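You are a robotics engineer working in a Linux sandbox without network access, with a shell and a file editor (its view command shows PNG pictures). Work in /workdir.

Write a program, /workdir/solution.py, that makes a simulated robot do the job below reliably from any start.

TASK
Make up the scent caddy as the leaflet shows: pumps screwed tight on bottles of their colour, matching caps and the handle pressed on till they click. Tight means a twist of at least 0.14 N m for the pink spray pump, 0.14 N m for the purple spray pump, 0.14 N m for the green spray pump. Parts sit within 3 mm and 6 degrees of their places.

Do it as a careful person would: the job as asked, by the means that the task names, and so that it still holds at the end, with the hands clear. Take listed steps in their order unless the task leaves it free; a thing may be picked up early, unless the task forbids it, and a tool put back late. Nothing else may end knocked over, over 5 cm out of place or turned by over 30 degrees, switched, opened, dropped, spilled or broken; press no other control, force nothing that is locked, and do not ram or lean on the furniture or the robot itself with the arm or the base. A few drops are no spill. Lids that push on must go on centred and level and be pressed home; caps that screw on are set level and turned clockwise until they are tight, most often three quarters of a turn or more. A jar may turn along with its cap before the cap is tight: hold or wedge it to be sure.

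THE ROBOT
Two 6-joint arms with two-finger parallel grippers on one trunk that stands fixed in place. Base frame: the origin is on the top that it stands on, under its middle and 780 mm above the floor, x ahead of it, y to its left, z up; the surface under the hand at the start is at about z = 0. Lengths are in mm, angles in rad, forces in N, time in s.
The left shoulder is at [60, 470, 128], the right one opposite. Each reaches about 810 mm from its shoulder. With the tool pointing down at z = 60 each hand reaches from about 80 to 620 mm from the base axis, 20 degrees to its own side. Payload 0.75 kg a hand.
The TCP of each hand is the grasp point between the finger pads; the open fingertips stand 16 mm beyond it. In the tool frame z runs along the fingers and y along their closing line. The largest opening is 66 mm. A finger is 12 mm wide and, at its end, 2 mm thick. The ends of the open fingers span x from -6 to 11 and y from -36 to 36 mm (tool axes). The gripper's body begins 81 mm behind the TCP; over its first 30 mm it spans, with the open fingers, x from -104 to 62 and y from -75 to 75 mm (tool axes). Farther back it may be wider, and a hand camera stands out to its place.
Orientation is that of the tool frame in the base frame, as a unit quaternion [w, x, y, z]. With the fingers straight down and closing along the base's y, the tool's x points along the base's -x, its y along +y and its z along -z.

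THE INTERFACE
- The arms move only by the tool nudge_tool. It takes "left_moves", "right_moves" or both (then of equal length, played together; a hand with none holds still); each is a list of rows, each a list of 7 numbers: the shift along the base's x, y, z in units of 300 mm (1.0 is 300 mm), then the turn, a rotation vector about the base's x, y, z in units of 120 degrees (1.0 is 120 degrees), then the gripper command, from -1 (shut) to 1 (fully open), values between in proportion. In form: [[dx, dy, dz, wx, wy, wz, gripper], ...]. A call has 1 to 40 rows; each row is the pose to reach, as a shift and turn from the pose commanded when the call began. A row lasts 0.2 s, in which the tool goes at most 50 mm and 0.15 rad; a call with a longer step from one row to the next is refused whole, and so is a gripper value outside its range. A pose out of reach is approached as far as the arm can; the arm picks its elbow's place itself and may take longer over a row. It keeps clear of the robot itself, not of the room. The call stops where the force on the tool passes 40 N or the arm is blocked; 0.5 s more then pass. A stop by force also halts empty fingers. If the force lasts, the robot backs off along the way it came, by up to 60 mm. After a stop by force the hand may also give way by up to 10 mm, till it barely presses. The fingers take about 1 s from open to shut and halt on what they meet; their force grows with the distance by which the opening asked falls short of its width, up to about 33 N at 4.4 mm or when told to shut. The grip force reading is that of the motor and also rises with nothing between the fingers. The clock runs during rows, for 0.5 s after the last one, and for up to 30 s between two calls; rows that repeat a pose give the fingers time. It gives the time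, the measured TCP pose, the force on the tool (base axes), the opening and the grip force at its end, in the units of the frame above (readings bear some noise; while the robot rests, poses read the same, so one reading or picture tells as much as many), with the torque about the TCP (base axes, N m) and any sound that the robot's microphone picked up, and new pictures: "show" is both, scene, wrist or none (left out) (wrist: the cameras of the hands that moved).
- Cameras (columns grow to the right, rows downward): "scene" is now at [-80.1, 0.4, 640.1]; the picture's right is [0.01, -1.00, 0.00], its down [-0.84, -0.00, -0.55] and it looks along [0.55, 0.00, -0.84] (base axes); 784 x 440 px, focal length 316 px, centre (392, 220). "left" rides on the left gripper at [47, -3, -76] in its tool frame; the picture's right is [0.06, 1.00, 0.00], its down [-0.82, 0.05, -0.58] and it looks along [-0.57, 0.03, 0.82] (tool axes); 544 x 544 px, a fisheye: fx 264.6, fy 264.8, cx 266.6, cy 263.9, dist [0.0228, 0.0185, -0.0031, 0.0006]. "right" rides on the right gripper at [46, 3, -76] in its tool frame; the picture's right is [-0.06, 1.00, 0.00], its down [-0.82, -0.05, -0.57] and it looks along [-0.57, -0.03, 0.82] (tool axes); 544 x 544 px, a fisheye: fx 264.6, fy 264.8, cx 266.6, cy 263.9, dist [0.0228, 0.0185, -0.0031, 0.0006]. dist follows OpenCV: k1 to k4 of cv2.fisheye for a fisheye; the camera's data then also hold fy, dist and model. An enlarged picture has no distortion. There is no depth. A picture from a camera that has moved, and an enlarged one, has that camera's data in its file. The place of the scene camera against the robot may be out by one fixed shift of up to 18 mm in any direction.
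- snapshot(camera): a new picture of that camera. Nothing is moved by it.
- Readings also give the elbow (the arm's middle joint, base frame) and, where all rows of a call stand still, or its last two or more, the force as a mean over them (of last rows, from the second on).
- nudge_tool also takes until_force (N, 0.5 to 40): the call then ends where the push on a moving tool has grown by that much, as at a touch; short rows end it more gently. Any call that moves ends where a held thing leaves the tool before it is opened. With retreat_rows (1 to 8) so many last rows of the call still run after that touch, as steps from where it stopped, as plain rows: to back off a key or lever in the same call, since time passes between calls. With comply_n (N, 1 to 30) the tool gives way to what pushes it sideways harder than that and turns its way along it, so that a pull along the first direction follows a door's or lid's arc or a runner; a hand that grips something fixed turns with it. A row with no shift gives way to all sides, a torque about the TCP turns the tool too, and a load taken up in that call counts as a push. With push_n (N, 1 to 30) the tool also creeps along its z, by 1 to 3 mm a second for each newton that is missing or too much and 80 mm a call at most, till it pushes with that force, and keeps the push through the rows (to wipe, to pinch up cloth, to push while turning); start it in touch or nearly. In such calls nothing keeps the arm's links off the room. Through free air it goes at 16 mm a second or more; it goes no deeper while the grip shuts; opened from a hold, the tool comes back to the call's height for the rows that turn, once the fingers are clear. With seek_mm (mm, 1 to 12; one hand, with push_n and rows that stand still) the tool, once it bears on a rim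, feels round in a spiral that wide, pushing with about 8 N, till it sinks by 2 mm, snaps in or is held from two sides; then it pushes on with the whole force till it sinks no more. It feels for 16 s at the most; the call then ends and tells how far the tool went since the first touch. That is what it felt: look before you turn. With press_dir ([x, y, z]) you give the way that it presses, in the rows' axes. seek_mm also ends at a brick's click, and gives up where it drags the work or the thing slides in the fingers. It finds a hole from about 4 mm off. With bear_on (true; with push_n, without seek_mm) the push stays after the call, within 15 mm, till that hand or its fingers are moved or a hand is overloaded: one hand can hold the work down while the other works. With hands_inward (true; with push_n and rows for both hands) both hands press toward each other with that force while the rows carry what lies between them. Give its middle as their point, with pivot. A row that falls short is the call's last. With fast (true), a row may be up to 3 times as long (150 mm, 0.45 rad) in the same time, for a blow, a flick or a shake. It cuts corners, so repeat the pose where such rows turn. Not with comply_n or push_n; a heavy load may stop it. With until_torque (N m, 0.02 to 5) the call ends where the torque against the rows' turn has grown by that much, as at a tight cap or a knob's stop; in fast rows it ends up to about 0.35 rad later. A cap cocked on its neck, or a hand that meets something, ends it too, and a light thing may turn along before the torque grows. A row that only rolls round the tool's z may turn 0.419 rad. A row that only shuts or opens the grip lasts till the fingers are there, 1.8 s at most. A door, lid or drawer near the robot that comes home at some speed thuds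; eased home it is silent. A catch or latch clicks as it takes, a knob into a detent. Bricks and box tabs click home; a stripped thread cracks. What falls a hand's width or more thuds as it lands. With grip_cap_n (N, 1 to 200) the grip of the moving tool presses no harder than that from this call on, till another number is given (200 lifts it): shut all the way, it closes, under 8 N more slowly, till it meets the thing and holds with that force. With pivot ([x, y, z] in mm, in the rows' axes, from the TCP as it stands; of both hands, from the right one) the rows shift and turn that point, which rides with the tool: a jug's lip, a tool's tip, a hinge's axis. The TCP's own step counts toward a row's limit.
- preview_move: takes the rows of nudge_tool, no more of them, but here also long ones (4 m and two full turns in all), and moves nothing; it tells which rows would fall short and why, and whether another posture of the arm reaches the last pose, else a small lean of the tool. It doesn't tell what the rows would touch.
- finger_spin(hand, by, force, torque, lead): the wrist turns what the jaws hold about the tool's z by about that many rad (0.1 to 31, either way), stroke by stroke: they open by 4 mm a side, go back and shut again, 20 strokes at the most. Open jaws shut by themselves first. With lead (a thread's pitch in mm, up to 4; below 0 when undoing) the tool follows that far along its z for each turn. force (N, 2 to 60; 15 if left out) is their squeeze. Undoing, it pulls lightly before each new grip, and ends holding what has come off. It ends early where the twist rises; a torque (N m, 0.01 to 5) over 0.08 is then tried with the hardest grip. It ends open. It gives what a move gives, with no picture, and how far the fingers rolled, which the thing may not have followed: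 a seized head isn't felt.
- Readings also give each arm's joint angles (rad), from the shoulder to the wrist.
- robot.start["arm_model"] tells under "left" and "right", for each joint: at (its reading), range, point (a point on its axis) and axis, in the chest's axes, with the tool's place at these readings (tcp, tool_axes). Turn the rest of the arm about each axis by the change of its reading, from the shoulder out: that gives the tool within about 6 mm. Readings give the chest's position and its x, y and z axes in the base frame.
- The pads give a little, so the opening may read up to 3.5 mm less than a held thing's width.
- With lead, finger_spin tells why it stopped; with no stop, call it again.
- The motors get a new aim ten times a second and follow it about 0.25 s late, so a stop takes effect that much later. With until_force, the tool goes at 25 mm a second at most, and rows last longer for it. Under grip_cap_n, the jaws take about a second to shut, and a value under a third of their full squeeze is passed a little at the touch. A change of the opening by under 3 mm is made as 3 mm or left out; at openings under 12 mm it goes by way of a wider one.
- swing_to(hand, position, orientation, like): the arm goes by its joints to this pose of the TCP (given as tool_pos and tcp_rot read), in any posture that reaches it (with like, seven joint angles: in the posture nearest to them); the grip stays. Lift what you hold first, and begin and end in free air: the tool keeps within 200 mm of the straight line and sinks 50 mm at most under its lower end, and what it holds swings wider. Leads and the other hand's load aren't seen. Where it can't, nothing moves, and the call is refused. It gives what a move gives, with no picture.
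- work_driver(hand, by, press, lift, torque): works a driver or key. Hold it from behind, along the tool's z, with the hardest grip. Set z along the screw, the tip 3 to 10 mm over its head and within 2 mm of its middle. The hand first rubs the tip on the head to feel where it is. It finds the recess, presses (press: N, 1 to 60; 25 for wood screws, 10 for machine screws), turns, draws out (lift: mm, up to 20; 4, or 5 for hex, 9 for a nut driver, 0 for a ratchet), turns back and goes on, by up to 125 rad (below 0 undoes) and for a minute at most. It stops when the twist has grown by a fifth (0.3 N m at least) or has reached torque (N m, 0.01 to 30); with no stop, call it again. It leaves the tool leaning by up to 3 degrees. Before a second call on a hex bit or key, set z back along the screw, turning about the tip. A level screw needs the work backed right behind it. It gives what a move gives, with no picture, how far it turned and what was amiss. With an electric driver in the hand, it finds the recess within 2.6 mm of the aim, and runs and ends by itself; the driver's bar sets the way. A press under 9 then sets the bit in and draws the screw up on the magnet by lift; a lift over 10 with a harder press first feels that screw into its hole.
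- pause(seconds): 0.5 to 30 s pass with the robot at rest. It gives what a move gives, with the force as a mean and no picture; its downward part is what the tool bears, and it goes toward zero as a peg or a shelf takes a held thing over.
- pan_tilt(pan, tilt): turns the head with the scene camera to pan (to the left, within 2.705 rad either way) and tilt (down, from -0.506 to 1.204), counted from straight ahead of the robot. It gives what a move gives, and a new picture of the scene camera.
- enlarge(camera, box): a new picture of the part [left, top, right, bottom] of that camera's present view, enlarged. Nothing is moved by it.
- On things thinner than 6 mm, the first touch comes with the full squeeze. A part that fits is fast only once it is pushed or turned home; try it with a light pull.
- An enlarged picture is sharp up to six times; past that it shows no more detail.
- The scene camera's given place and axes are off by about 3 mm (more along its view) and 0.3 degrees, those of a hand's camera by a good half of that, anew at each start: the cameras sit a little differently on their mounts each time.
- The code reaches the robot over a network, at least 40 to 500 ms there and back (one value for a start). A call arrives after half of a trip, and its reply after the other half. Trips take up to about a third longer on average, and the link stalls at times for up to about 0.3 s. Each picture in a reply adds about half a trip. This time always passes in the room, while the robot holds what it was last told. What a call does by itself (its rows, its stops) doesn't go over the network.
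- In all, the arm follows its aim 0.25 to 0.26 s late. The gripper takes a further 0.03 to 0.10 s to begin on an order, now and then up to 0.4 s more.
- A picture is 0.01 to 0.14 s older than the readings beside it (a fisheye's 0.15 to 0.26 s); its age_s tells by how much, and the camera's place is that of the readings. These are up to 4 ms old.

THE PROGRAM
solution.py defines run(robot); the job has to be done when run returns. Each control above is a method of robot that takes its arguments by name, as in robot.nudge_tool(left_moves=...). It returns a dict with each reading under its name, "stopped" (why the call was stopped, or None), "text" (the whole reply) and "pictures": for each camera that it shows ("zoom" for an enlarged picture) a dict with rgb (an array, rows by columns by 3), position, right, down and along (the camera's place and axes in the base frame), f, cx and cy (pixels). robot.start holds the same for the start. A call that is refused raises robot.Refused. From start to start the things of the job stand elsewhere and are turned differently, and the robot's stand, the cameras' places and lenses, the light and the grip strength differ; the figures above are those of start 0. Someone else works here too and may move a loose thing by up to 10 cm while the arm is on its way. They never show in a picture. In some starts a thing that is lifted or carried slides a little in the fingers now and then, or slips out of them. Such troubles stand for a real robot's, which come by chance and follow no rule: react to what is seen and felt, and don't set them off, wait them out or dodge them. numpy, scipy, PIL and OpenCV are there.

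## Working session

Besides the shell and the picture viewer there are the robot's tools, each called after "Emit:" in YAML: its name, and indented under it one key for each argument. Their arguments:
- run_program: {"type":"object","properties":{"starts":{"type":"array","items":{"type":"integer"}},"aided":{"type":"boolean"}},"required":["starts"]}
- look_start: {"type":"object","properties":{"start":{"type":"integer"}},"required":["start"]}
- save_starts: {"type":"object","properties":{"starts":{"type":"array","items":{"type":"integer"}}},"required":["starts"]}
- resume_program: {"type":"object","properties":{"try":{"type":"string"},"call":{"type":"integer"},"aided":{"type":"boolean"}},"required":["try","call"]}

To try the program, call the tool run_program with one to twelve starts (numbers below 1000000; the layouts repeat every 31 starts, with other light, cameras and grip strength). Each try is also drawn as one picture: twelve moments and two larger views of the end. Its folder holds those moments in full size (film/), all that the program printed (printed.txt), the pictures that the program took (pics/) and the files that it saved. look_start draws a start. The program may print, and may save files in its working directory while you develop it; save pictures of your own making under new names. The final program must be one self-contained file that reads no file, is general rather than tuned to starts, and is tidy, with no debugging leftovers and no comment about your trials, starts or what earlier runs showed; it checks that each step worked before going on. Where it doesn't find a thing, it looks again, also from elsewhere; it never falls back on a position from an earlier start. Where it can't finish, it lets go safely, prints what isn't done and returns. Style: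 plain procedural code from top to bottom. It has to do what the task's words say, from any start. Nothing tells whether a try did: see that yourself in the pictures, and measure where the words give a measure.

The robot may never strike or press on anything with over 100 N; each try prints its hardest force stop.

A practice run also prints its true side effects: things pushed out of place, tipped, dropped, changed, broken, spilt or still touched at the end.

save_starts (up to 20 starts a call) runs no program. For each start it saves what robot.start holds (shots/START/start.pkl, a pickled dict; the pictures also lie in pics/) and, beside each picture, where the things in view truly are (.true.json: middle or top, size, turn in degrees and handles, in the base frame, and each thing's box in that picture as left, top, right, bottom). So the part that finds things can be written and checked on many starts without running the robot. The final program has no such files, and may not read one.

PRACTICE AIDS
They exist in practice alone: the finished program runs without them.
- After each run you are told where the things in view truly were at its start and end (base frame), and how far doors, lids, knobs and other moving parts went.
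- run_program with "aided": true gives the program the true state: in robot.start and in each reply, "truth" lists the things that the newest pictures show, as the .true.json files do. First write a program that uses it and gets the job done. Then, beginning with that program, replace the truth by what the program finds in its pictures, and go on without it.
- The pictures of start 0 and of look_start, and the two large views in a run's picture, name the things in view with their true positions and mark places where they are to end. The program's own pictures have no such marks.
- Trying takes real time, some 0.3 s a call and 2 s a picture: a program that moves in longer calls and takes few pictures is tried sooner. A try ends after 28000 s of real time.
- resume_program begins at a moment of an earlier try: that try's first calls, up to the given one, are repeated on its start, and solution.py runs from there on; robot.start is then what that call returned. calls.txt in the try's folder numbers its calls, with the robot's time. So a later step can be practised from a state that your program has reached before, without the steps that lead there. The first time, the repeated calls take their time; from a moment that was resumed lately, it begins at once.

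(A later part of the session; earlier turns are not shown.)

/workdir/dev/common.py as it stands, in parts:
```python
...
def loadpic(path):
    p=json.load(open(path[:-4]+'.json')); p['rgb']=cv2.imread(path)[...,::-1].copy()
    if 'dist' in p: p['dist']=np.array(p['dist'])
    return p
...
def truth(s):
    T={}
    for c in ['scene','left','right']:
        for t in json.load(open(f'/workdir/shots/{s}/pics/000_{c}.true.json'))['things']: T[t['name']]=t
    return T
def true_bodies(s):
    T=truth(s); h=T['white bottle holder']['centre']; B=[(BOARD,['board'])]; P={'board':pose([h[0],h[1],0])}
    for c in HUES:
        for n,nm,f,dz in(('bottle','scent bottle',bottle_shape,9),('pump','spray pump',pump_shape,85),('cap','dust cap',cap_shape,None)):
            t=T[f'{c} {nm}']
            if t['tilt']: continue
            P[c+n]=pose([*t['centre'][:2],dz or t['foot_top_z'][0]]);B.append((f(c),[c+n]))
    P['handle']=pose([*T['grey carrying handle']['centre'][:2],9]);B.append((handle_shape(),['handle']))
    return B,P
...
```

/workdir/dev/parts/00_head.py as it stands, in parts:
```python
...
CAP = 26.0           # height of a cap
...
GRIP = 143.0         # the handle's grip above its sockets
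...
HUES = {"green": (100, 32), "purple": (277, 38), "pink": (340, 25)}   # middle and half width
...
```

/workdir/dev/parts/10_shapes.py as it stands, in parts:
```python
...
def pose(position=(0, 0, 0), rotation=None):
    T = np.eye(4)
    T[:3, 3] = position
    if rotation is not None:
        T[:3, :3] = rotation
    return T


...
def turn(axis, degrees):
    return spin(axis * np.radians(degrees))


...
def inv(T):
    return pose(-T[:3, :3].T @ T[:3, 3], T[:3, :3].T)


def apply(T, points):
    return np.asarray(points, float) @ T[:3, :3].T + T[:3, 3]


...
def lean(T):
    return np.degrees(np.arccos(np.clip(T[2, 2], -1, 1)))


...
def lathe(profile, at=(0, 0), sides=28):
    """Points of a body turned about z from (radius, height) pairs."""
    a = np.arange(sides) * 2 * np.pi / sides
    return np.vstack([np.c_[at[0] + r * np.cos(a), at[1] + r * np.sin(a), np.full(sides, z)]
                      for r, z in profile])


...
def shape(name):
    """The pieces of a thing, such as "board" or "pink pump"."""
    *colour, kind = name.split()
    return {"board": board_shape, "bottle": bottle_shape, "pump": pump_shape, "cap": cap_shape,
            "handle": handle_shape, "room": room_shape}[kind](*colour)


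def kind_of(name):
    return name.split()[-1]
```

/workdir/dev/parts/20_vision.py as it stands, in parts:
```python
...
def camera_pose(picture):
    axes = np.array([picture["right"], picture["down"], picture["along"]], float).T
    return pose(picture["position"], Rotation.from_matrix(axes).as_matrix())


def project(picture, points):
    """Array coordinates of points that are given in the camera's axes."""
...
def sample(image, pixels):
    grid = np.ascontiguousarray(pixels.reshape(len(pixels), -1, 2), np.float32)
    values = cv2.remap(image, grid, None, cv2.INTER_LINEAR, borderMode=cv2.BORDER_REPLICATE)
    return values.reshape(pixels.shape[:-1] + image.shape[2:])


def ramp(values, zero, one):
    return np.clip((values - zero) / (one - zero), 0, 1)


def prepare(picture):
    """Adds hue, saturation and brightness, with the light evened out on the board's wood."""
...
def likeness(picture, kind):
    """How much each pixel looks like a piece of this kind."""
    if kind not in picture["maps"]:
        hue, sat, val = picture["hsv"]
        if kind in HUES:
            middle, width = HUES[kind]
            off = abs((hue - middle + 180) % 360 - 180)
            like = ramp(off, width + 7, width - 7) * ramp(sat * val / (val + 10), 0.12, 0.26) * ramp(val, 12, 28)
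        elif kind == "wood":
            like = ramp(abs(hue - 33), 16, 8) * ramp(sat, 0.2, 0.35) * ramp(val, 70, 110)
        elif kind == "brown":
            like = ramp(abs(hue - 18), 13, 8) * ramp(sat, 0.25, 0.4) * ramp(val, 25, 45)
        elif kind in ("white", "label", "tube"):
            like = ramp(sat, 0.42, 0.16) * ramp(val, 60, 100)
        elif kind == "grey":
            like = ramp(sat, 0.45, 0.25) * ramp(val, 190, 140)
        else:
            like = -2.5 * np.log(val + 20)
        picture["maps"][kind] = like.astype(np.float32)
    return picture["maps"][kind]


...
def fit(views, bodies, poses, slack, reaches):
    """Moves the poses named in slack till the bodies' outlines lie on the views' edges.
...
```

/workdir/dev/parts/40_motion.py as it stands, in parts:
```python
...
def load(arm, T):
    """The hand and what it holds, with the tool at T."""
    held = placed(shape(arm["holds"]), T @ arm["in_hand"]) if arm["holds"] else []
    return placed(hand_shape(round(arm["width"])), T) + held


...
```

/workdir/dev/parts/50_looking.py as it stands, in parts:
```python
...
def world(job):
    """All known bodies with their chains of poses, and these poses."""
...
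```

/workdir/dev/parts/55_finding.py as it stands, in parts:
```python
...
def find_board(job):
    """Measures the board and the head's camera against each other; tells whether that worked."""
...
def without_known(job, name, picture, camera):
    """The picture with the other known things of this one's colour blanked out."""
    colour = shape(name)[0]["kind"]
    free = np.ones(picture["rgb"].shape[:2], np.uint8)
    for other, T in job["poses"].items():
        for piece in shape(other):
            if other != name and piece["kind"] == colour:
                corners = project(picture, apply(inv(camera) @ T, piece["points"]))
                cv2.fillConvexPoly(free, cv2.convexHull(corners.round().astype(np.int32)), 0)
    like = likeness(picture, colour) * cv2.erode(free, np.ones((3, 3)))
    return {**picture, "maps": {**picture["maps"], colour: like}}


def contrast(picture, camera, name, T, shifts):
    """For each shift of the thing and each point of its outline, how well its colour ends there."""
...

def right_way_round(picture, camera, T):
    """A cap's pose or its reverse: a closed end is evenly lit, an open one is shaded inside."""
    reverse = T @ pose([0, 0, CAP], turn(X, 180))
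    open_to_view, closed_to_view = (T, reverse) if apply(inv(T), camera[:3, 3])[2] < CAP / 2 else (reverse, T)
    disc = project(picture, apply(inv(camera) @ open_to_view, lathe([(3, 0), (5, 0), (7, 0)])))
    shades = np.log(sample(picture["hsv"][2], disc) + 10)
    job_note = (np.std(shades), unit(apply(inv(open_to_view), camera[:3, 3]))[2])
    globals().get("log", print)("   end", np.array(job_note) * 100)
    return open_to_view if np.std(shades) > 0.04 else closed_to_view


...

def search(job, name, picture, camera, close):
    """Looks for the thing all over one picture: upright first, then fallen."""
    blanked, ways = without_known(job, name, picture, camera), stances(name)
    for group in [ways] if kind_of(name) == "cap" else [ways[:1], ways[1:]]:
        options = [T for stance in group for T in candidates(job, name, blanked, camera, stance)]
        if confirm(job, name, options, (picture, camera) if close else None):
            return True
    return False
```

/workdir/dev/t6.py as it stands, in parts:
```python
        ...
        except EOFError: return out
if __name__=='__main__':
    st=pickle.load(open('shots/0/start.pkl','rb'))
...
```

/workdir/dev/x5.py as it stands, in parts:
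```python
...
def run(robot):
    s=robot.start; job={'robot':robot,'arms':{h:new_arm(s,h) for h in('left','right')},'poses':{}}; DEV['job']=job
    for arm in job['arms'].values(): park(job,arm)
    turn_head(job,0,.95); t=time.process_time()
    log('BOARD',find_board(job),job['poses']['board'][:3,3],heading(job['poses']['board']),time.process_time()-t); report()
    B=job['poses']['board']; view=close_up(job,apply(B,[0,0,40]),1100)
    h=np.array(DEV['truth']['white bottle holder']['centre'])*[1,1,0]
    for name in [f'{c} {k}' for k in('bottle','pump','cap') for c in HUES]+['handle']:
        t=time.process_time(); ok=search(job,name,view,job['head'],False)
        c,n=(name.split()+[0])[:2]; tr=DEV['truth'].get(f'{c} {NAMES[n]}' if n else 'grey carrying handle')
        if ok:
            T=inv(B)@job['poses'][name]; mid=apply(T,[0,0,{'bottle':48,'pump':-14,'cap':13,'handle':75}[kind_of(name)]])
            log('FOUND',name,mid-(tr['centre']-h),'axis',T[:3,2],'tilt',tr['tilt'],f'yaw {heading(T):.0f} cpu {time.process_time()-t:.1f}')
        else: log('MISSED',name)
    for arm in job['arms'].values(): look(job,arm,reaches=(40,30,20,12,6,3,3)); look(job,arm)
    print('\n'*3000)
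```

```bash
cd /workdir && for s in 3 9 21; do echo == $s; grep -v "t=\|text" runs/019_start$s/log.txt | sed 's/  */ /g; s/^\[ *[0-9]*\] //' | cut -c1-150 | if [ $s = 3 ]; then cat; else grep -v "try"; fi; done
```

```text
== 3
BOARD True [328.6 -21.8 0. ] 0.0014685834529996143 0.6042064659999999
fit head:[ 0. -0. 0.3 0. 0.2 -0. ] board:[-3.9 0.7 -0. -0. -0. 0.1] board=0.84/1505
try green bottle [298.9 298.7 8.9] lean 0 n 201 share 1.00 clear 0.66 score 172
try green bottle [299.2 298.8 8.9] lean 0 n 134 share 0.98 clear 0.69 score 117
try green bottle [298.6 298.7 9. ] lean 0 n 136 share 0.52 clear 0.41 score 17
FOUND green bottle [ 0. 0.4 -0.1] axis [-0. -0. 1.] tilt 0 yaw -1 cpu 0.5
try purple bottle [299.2 148.2 8.9] lean 1 n 209 share 0.91 clear 0.63 score 153
try purple bottle [299.3 148.2 8.9] lean 0 n 142 share 0.87 clear 0.64 score 100
try purple bottle [305.3 154.2 9. ] lean 0 n 137 share 0.46 clear 0.45 score 15
FOUND purple bottle [ 0. 0.1 -0.1] axis [-0. 0. 1.] tilt 0 yaw -0 cpu 0.5
try pink bottle [299.1 223.4 8.9] lean 0 n 205 share 0.92 clear 0.65 score 158
try pink bottle [299.3 223.5 8.9] lean 0 n 139 share 0.87 clear 0.71 score 109
try pink bottle [303.3 226.2 9. ] lean 0 n 136 share 0.41 clear 0.36 score -4
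FOUND pink bottle [ 0. 0.2 -0.1] axis [-0. 0. 1.] tilt 0 yaw -1 cpu 0.7
try green pump [ 378.8 -205. 85. ] lean 0 n 123 share 0.82 clear 0.69 score 87
try green pump [536.6 -16.6 76. ] lean 0 n 117 share 0.10 clear 0.11 score 0
try green pump [ 242.8 -178.6 85. ] lean 0 n 123 share 0.20 clear 0.16 score 0
FOUND green pump [ 0.2 -0.2 -0. ] axis [0. 0. 1.] tilt 0 yaw 0 cpu 0.3
try purple pump [ 378.8 -267.1 85. ] lean 0 n 123 share 0.85 clear 0.71 score 93
try purple pump [ 294.7 -374.4 85. ] lean 0 n 122 share 0.18 clear 0.14 score 0
try purple pump [ 535.6 -399.8 76. ] lean 0 n 112 share 0.19 clear 0.09 score 0
FOUND purple pump [ 0.2 -0.3 0. ] axis [0. 0. 1.] tilt 0 yaw -2 cpu 0.4
try pink pump [ 378.9 -329.2 85. ] lean 0 n 119 share 0.85 clear 0.60 score 77
try pink pump [ 258. -364. 85.] lean 0 n 125 share 0.16 clear 0.07 score 0
FOUND pink pump [ 0.3 -0.4 0. ] axis [-0. 0. 1.] tilt 0 yaw 3 cpu 0.3
try green cap [ 283.6 -205.2 9. ] lean 0 n 56 share 0.95 clear 0.91 score 59
end [ 0.3 -82.1]
try green cap [ 295.6 -211.3 20.6] lean 90 n 59 share 0.66 clear 0.66 score 30
try green cap [ 272.8 -199.3 20.6] lean 90 n 59 share 0.72 clear 0.65 score 34
try green cap [ 294.3 -212.3 20.6] lean 90 n 59 share 0.46 clear 0.56 score 13
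FOUND green cap [-0. -0.4 0. ] axis [ 0. -0. 1.] tilt 0 yaw -1 cpu 0.4
try purple cap [ 352.7 -428.3 0. ] lean 0 n 49 share 0.83 clear 0.41 score 22
end [ 0.4 -70.7]
try purple cap [ 361.4 -438.1 11.6] lean 90 n 50 share 0.88 clear 0.51 score 30
end [ 8. -69.]
try purple cap [ 344.5 -420.2 11.6] lean 90 n 50 share 0.85 clear 0.51 score 28
try purple cap [ 359.3 -416.9 11.6] lean 90 n 50 share 0.21 clear 0.26 score 0
FOUND purple cap [-0.1 -0.8 -1.4] axis [ 0.7 -0.7 0. ] tilt 0 yaw -137 cpu 0.4
try pink cap [ 304.1 -417.6 -0. ] lean 0 n 50 share 0.31 clear 0.16 score 0
try pink cap [ 301.1 -406.2 11.6] lean 90 n 51 share 0.53 clear 0.35 score 4
end [ 21.8 -63.1]
try pink cap [ 299.7 -410.2 11.6] lean 90 n 51 share 0.35 clear 0.25 score 0
try pink cap [ 313.1 -425.4 11.6] lean 90 n 51 share 0.40 clear 0.19 score 0
FOUND pink cap [-0.1 -0.2 -0.4] axis [ 0.4 -0.9 -0. ] tilt 88 yaw 24 cpu 0.4
try handle [413.9 223.5 9. ] lean 0 n 336 share 0.85 clear 0.51 score 186
try handle [413.9 223.5 9. ] lean 0 n 338 share 0.85 clear 0.50 score 189
try handle [461.3 211.8 9. ] lean 0 n 320 share 0.38 clear 0.19 score 0
FOUND handle [-0.2 0.2 -0. ] axis [-0. -0. 1.] tilt 0 yaw -180 cpu 18.4
== 9
BOARD True [335.6 33.9 0. ] 0.09710742943964858 0.6070358169999999
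fit head:[ 0. 0. 0.2 -0. 0.1 -0. ] board:[-1.4 -0.2 -0. 0. -0. 0. ] board=0.93/1470
FOUND green bottle [-0.1 0.6 -0.1] axis [-0. -0. 1.] tilt 0 yaw -1 cpu 0.5
FOUND purple bottle [-0.1 0. -0.1] axis [-0. 0. 1.] tilt 0 yaw -0 cpu 0.5
FOUND pink bottle [-0.1 0.3 -0.2] axis [-0. -0. 1.] tilt 0 yaw -1 cpu 0.7
FOUND green pump [ 0.3 -0.3 -0. ] axis [-0. 0. 1.] tilt 0 yaw -3 cpu 0.2
FOUND purple pump [ 0.3 -0.3 0. ] axis [-0. 0. 1.] tilt 0 yaw 1 cpu 0.2
FOUND pink pump [ 0.4 -0.4 -0. ] axis [-0. 0. 1.] tilt 0 yaw -2 cpu 0.3
end [ 0.4 -83.3]
FOUND green cap [ 0.2 -0.3 0. ] axis [ 0. -0. 1.] tilt 0 yaw 1 cpu 0.5
end [ 0.2 -76. ]
end [ 9.5 -63.1]
end [ 8.8 -63.2]
FOUND purple cap [ 1. -1.1 -1.4] axis [ 0.7 -0.7 -0. ] tilt 0 yaw 44 cpu 0.3
end [ 0.2 -74.2]
end [ 4.4 -65.2]
end [ 4.2 -65.3]
FOUND pink cap [ 1.7 -1.2 -1.4] axis [ 0.8 -0.6 -0. ] tilt 0 yaw 54 cpu 0.5
FOUND handle [-0.4 0.1 -0. ] axis [-0. -0. 1.] tilt 0 yaw -180 cpu 18.0
== 21
BOARD True [330.5 28.3 0. ] -0.03409018751583615 0.6272996989999999
fit head:[ 0. -0. -0.4 0. -0. -0. ] board:[-0.3 0.7 0. -0. 0. -0. ] board=0.90/1507
FOUND green bottle [-0.1 0.6 -0.1] axis [-0. -0. 1.] tilt 0 yaw -1 cpu 0.5
FOUND purple bottle [-0.1 -0. -0.1] axis [-0. 0. 1.] tilt 0 yaw -0 cpu 0.6
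FOUND pink bottle [-0. 0.3 -0.2] axis [-0. -0. 1.] tilt 0 yaw -1 cpu 0.7
FOUND green pump [ 0.3 -0.3 -0. ] axis [0. 0. 1.] tilt 0 yaw 0 cpu 0.2
FOUND purple pump [ 0.3 -0.3 0. ] axis [0. 0. 1.] tilt 0 yaw -0 cpu 0.3
FOUND pink pump [ 0.4 -0.4 -0. ] axis [-0. 0. 1.] tilt 0 yaw -4 cpu 0.4
end [ 0.5 -83.5]
FOUND green cap [ 0.2 -0.4 0. ] axis [ 0. -0. 1.] tilt 0 yaw 1 cpu 0.5
end [ 18.7 -40.8]
end [ 17.6 -40.6]
FOUND purple cap [ 0.7 -0.1 -0.4] axis [-0.1 -1. 0. ] tilt 88 yaw 176 cpu 0.3
end [ 0.4 -79.6]
FOUND pink cap [ 0.3 -0.1 0. ] axis [ 0. -0. 1.] tilt 0 yaw 1 cpu 0.4
FOUND handle [-0.3 0.1 -0. ] axis [-0. -0. 1.] tilt 0 yaw -180 cpu 17.9
```

```bash
cd /workdir && grep -h " fit \(left\|right\)" runs/019_start*/log.txt | sed 's/  */ /g' | cut -c1-120; ls runs/019_start3/pics/*.png | tr '\n' ' ' | sed 's/runs.019_start3.pics.//g'; python3 - <<'E'
import cv2,numpy as np
a=cv2.imread('runs/019_start3/pics/006_zoom.png'); b=cv2.imread('runs/019_start3/pics/020_zoom.png')
cv2.imwrite('/tmp/v.png',np.hstack([a,b[:,150:650]]))
E
```

```text
000_left.png 000_right.png 000_scene.png 004_scene.png 005_zoom.png 006_zoom.png 007_zoom.png 008_zoom.png 009_zoom.png 010_zoom.png 011_zoom.png 012_zoom.png 013_zoom.png 014_zoom.png 015_zoom.png 016_zoom.png 017_zoom.png 018_zoom.png 019_zoom.png 021_zoom.png 022_zoom.png 023_zoom.png 025_zoom.png 026_left.png 027_left.png 028_right.png 029_right.png [ WARN:0@0.020] global loadsave.cpp:275 findDecoder imread_('runs/019_start3/pics/020_zoom.png'): can't open/read file: check file path/integrity
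Traceback (most recent call last):
  File "<stdin>", line 3, in <module>
TypeError: 'NoneType' object is not subscriptable
```

View /tmp/v.png

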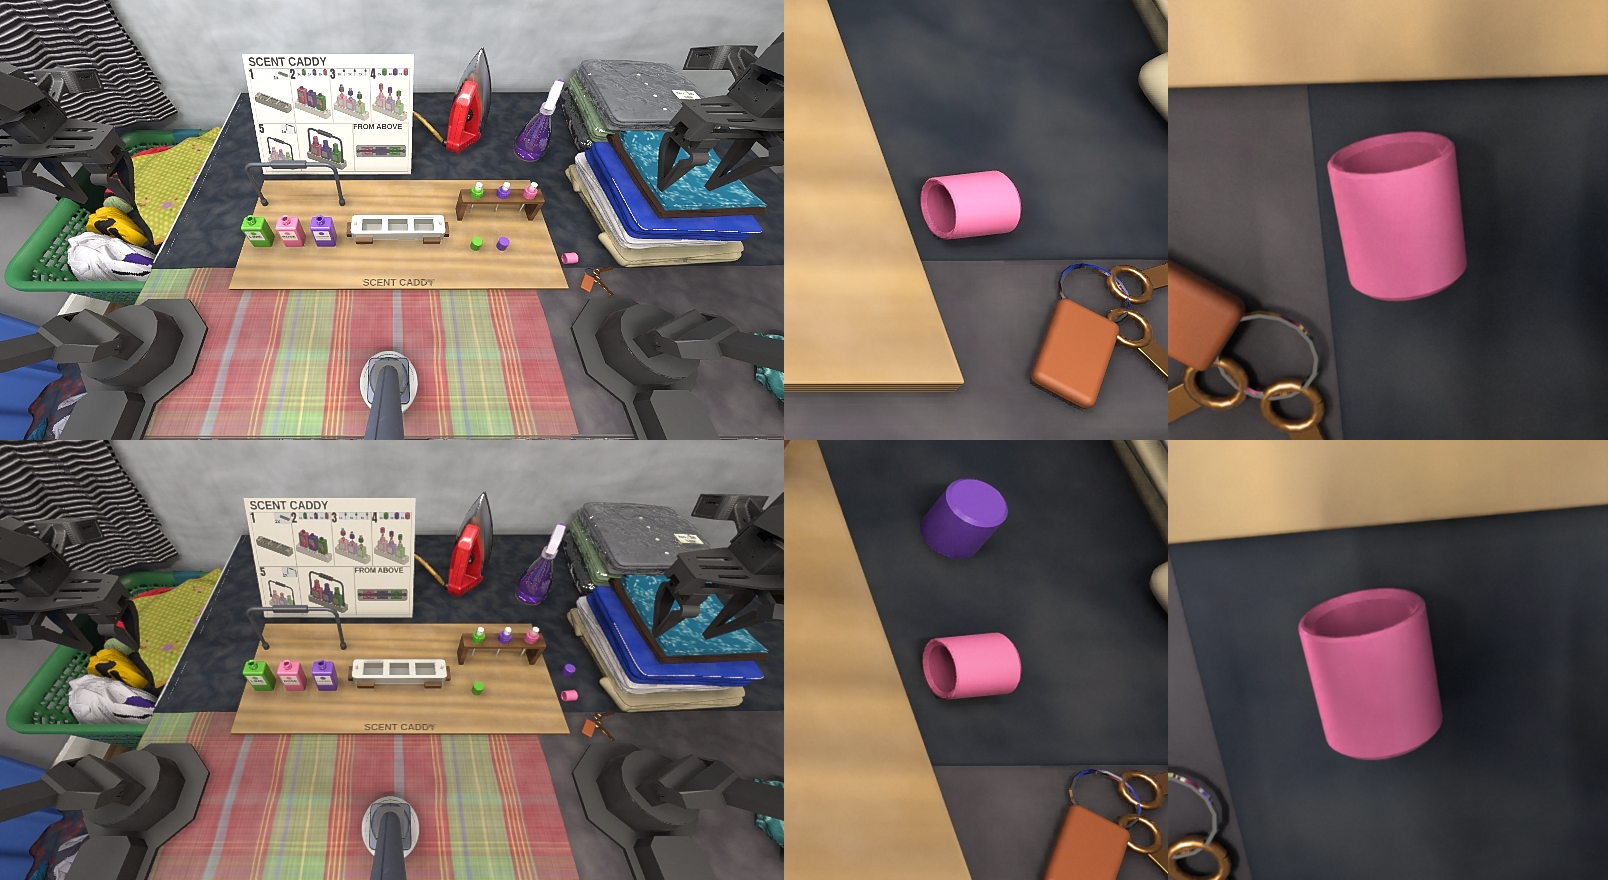

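```bash
cd /workdir && grep -h "fit.*\(left\|right\):" runs/019_start*/log.txt | sed 's/  */ /g' | cut -c1-120; python3 - <<'E'
import cv2,numpy as np
b=cv2.imread('runs/019_start3/pics/023_zoom.png')
cv2.imwrite('/tmp/v.png',b[60:380,220:580])
E
```

```text
[ 23] fit left:[-3.5 -0.2 2.1 0.1 0.3 3.7] board=0.80/227 left=0.00/0
[ 24] fit left:[-0.1 0.1 0.1 -0. -0. 0. ] board=0.86/227 left=0.00/0
[ 25] fit right:[-5.1 1.4 4. 0.8 -0.1 1.4] board=0.88/190 right=0.00/0
[ 26] fit right:[-0. 0.1 0.1 -0. -0. -0. ] board=0.89/190 right=0.00/0
[ 23] fit left:[-3.2 -4.2 -0.5 -1.1 -0.3 1.7] board=0.77/199 left=0.00/0
[ 24] fit left:[-0.1 0.1 -0.1 -0. -0. 0. ] board=0.77/201 left=0.00/0
[ 25] fit right:[-6.1 -2.9 -3.2 -0.8 0. -2.3] board=0.82/264 right=0.00/0
[ 26] fit right:[-0.2 -0. -0.1 0. -0. -0. ] board=0.81/269 right=0.00/0
[ 22] fit left:[ 3.5 6.6 2.8 2.1 -0.3 1.7] board=0.88/210 left=0.00/0
[ 23] fit left:[ 0. -0. 0. 0. 0. -0.] board=0.88/208 left=0.00/0
[ 24] fit right:[ 2.2 2.9 -0.9 -0.5 -1. 1. ] board=0.91/191 right=0.00/0
[ 25] fit right:[-0.1 0. -0. -0. -0. -0. ] board=0.91/193 right=0.00/0
```

View /tmp/v.png

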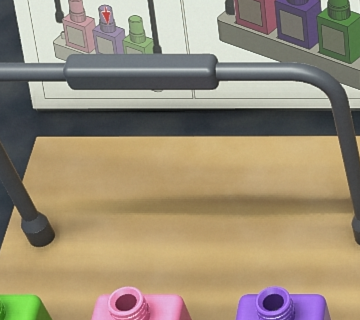

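```bash
cd /workdir && python3 - <<'E'
import cv2,numpy as np
b=cv2.imread('runs/019_start3/pics/022_zoom.png')
cv2.imwrite('/tmp/v.png',b[100:340,250:550])
E
```

```text
(no output)
```

View /tmp/v.png

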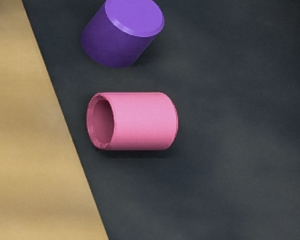

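```bash
cd /workdir && cat > /tmp/a.py <<'E'
exec(open('/workdir/dev/common.py').read())
p=prepare(loadpic('runs/019_start3/pics/022_zoom.png'))
for n,(x,y) in dict(pink_top=(395,205),pink_mid=(395,225),pink_low=(395,245),hollow=(350,225),purple_side=(360,145),purple_top=(385,110),table=(450,250),table2=(400,290),wood=(270,250)).items():
    print(n,p['rgb'][y,x],[round(float(c[y,x]),2) for c in p['hsv']],[round(float(likeness(p,k)[y,x]),2) for k in HUES])
p=prepare(loadpic('runs/019_start3/pics/007_zoom.png'))
ims=[cv2.cvtColor((np.dstack([likeness(q,k) for k in('purple','green','pink')])*255).astype(np.uint8),cv2.COLOR_RGB2BGR)[...,::-1] for q in (p,prepare(loadpic('runs/019_start3/pics/022_zoom.png')))]
cv2.imwrite('/tmp/v.png',np.hstack([ims[0],ims[1][:,200:600]]))
E
python3 /tmp/a.py
```

```text
pink_top [232 152 195] [341.7, 0.41, 265.11] [0.0, 0.0, 1.0]
pink_mid [233 149 193] [341.9, 0.42, 265.6] [0.0, 0.0, 1.0]
pink_low [141  70  99] [344.34, 0.55, 161.83] [0.0, 0.0, 1.0]
hollow [147  72  98] [346.37, 0.56, 167.48] [0.0, 0.0, 1.0]
purple_side [ 76  48 119] [273.23, 0.58, 116.85] [0.0, 1.0, 0.0]
purple_top [142  94 213] [275.21, 0.53, 207.73] [0.0, 1.0, 0.0]
table [55 60 68] [248.51, 0.05, 65.23] [0.0, 0.0, 0.0]
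table2 [55 59 65] [261.91, 0.03, 63.43] [0.0, 0.0, 0.0]
wood [193 166 112] [34.02, 0.51, 220.85] [0.0, 0.0, 0.0]
```

View /tmp/v.png

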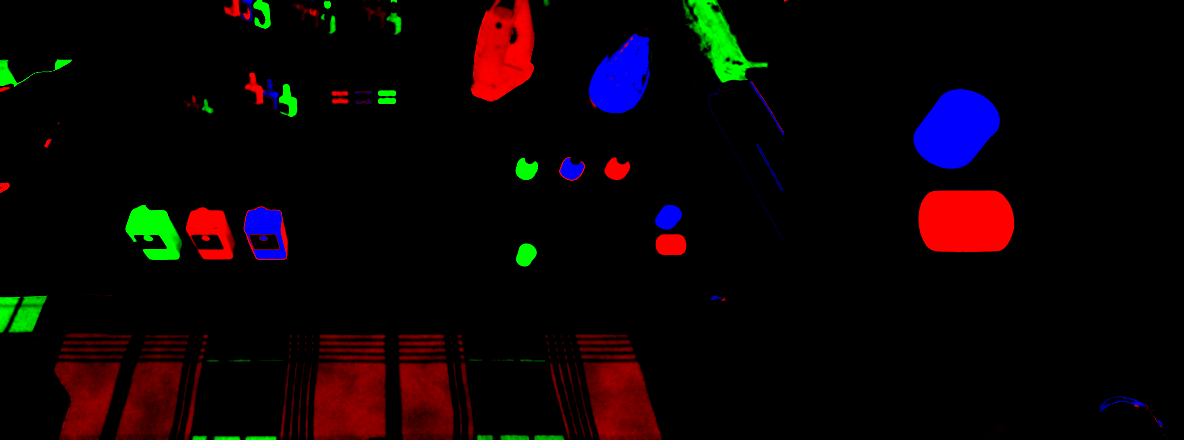

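```bash
cd /workdir && python3 - <<'E'
s=open('dev/parts/20_vision.py').read()
s=s.replace('''ramp(sat * val / (val + 10), 0.12, 0.26) * ramp(val, 12, 28)
''','''ramp(sat * val / (val + 10), 0.12, 0.26) * ramp(val, 12, 28)
            vivid = like * sat * val
            like = np.minimum(like, ramp(vivid / (cv2.dilate(vivid, np.ones((7, 7))) + 1), 0.2, 0.6))
''')
open('dev/parts/20_vision.py','w').write(s)
s=open('dev/parts/55_finding.py').read()
a=s.index('def right_way_round'); b=s.index('def search')
s=s[:a]+'''def cap_end(picture, camera, T):
    """A cap's pose or its reverse, and how surely its closed end shows: that is evenly lit."""
    reverse = T @ pose([0, 0, CAP], turn(X, 180))
    open_in_view, closed_in_view = (T, reverse) if apply(inv(T), camera[:3, 3])[2] < CAP / 2 else (reverse, T)
    disc = project(picture, apply(inv(camera) @ open_in_view, lathe([(3, 0), (5, 0), (7, 0)])))
    even = ramp(np.std(np.log(sample(picture["even"], disc).sum(1) + 30)), 0.04, 0.01)
    return closed_in_view if even > 0.3 else open_in_view, even


def confirm(job, name, options, view=None):
    """Fits each pose to the view, or to a close-up of it, and keeps the best if it is good enough."""
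    best, views = (0, None), []
    for T in options:
        middle = apply(T, Z * GRIP / 2 if name == "handle" else shape(name)[0]["centre"])
        if not views or np.linalg.norm(middle - views[-1][0]) > 40:
            picture, camera = view or (close_up(job, middle, 450 if name == "handle" else 280), job["head"])
            views.append((middle, without_known(job, name, picture, camera), camera))
        _, picture, camera = views[-1]
        bodies, poses = world(job)
        bodies[name], poses[name] = (shape(name), [name]), T
        result = fit([(picture, [camera])], bodies, poses, {name: [5, 5, 0.3, 0.3, 0.3, 10]}, (16, 10, 6, 3, 3))
        T, share = result["poses"][name], result["share"][name]
        clear = contrast(picture, camera, name, T, np.zeros((1, 3)))[0]
        T, even = cap_end(picture, camera, T) if kind_of(name) == "cap" else (T, 0)
        score = np.sum(clear + share + even - 0.8)
        globals().get("log", print)("   try", name, T[:3, 3], f"lean {lean(T):.0f} n {len(clear)} share {share:.2f} clear {clear.mean():.2f} even {even:.2f} score {score:.0f}")
        if len(clear) > 20 and share > 0.5 and clear.mean() > 0.25 and score > best[0]:
            best = (score, T)
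    if best[1] is not None:
        job["poses"][name] = best[1]
    return best[1] is not None


'''+s[b:]
s=s.replace('''    """The picture with the other known things of this one's colour blanked out."""''','''    """The picture with the other coloured things that are known blanked out."""''').replace('if other != name and piece["kind"] == colour:','if other != name and piece["kind"] in HUES:')
open('dev/parts/55_finding.py','w').write(s)
E
cat > dev/t8.py <<'E'
exec(open('/workdir/dev/common.py').read())
NAMES={"bottle":"scent bottle","pump":"spray pump","cap":"dust cap"}
def log(*a):
    if V: print(*a)
def replay(run,s,only=None):
    global close_up
    files=sorted(glob.glob(f'runs/{run}_start{s}/pics/*_zoom.png'))[:24]; pics=[loadpic(f) for f in files]
    st=pickle.load(open(f'shots/{s%31}/start.pkl','rb')); job={'arms':{},'poses':{}}
    job['scene']=prepare(loadpic(sorted(glob.glob(f'runs/{run}_start{s}/pics/*_scene.png'))[1])); job['head']=camera_pose(job['scene'])
    def close_up(job,point,width):
        seen=apply(inv(job['head']),point)
        return prepare(dict(min(pics,key=lambda p:np.linalg.norm(project(p,seen)-[392,220])/200+3*abs(np.log(784*seen[2]/p['f']/width)))))
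    print(s,find_board(job)); B=job['poses']['board']; view=close_up(job,apply(B,[0,0,40]),1100)
    TT=truth(s%31); h=np.array(TT['white bottle holder']['centre'])*[1,1,0]
    for name in [f'{c} {k}' for k in('bottle','pump','cap') for c in HUES]+['handle']:
        if only and name=='handle' and only!=name: continue
        t=time.process_time(); ok=search(job,name,view,job['head'],False)
        c,n=(name.split()+[0])[:2]; tr=TT.get(f'{c} {NAMES[n]}' if n else 'grey carrying handle')
        if not ok: print('MISSED',name); continue
        T=inv(B)@job['poses'][name]; mid=apply(T,[0,0,{'bottle':48,'pump':-14,'cap':13,'handle':75}[kind_of(name)]])
        if not only or only in name: print('FOUND',name,mid-(tr['centre']-h),'axis',T[:3,2],'tilt',tr['tilt'],tr['yaw'],f'cpu {time.process_time()-t:.1f}')
if __name__=='__main__':
    V=int(sys.argv[2])
    for s in sys.argv[4:]: replay(sys.argv[1],int(s),sys.argv[3])
E
python3 dev/t8.py 019 1 cap 3 9 21 | grep -v "bottle\|pump\|green"
```

```text
Traceback (most recent call last):
  File "/workdir/dev/t8.py", line 24, in <module>
    for s in sys.argv[4:]: replay(sys.argv[1],int(s),sys.argv[3])
                           ~~~~~~^^^^^^^^^^^^^^^^^^^^^^^^^^^^^^^^
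  File "/workdir/dev/t8.py", line 13, in replay
    print(s,find_board(job)); B=job['poses']['board']; view=close_up(job,apply(B,[0,0,40]),1100)
            ~~~~~~~~~~^^^^^
  File "parts", line 782, in find_board
  File "parts", line 773, in wooden_rectangle
TypeError: unsupported operand type(s) for /: 'list' and 'int'
```

```bash
cd /workdir && sed -i '/^BOARD=board_shape/d' dev/common.py && python3 dev/t8.py 019 1 cap 3 9 21 | grep -v "bottle\|pump\|green"
```

```text
3 True
   try purple cap [ 352.77 -428.29    0.02] lean 0 n 49 share 0.82 clear 0.87 even 1.00 score 92
   try purple cap [ 344.39 -420.35   11.62] lean 90 n 50 share 0.88 clear 0.87 even 0.00 score 47
   try purple cap [ 343.53 -419.33   11.62] lean 90 n 50 share 0.89 clear 0.88 even 0.00 score 49
   try purple cap [ 341.88 -421.26   11.61] lean 90 n 50 share 0.42 clear 0.48 even 0.00 score 5
FOUND purple cap [ 0.12 -0.48  0.02] axis [ 0. -0.  1.] tilt 0 17.0 cpu 0.3
   try pink cap [ 310.9  -415.91   26.  ] lean 180 n 50 share 0.19 clear 0.23 even 0.00 score -19
   try pink cap [ 307.32 -404.95   11.6 ] lean 90 n 52 share 0.86 clear 0.82 even 0.00 score 46
   try pink cap [ 307.27 -404.06   11.6 ] lean 90 n 52 share 0.87 clear 0.84 even 0.00 score 47
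   try pink cap [ 301.03 -405.27   11.6 ] lean 90 n 51 share 0.41 clear 0.37 even 0.00 score -1
FOUND pink cap [ 0.09  0.76 -0.4 ] axis [-0.04 -1.    0.  ] tilt 88 3.0 cpu 0.3
9 True
   try purple cap [ 294.13 -364.59    0.01] lean 0 n 60 share 0.74 clear 0.77 even 1.00 score 102
   try purple cap [ 285.25 -355.22   11.59] lean 90 n 61 share 0.80 clear 0.83 even 0.00 score 51
   try purple cap [ 286.17 -355.95   11.59] lean 90 n 61 share 0.89 clear 0.86 even 0.00 score 58
   try purple cap [ 284.07 -356.82   11.6 ] lean 90 n 61 share 0.45 clear 0.53 even 0.00 score 11
FOUND purple cap [-0.1  -0.41  0.01] axis [ 0. -0.  1.] tilt 0 -67.0 cpu 0.2
   try pink cap [ 349.46 -334.83    9.01] lean 0 n 59 share 0.76 clear 0.89 even 1.00 score 109
   try pink cap [ 340.44 -327.59   20.59] lean 90 n 60 share 0.88 clear 0.83 even 0.00 score 55
   try pink cap [ 339.38 -326.75   20.59] lean 90 n 60 share 0.85 clear 0.85 even 0.00 score 54
   try pink cap [ 339.55 -326.56   20.6 ] lean 90 n 60 share 0.85 clear 0.86 even 0.00 score 54
FOUND pink cap [ 0.28 -0.74  0.01] axis [ 0. -0.  1.] tilt 0 138.0 cpu 0.3
21 True
   try purple cap [ 284.5  -368.58   26.  ] lean 180 n 59 share 0.28 clear 0.26 even 0.00 score -16
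   try purple cap [ 282.01 -355.72   11.6 ] lean 90 n 61 share 0.80 clear 0.84 even 0.00 score 52
   try purple cap [ 281.89 -356.61   11.59] lean 90 n 61 share 0.84 clear 0.86 even 0.00 score 55
   try purple cap [ 273.21 -357.6    11.59] lean 90 n 61 share 0.27 clear 0.32 even 0.00 score -13
FOUND purple cap [ 0.5  -0.87 -0.41] axis [-0.08 -1.    0.  ] tilt 88 -180.0 cpu 0.2
   try pink cap [ 285.58 -278.86    9.02] lean 0 n 62 share 0.84 clear 0.93 even 1.00 score 122
   try pink cap [ 275.6  -271.38   20.6 ] lean 90 n 64 share 0.58 clear 0.71 even 0.00 score 31
   try pink cap [ 276.57 -270.94   20.59] lean 90 n 64 share 0.61 clear 0.71 even 0.00 score 33
   try pink cap [ 275.43 -271.53   20.59] lean 90 n 64 share 0.61 clear 0.67 even 0.00 score 31
FOUND pink cap [ 0.25 -0.17  0.02] axis [ 0. -0.  1.] tilt 0 -90.0 cpu 0.3
```

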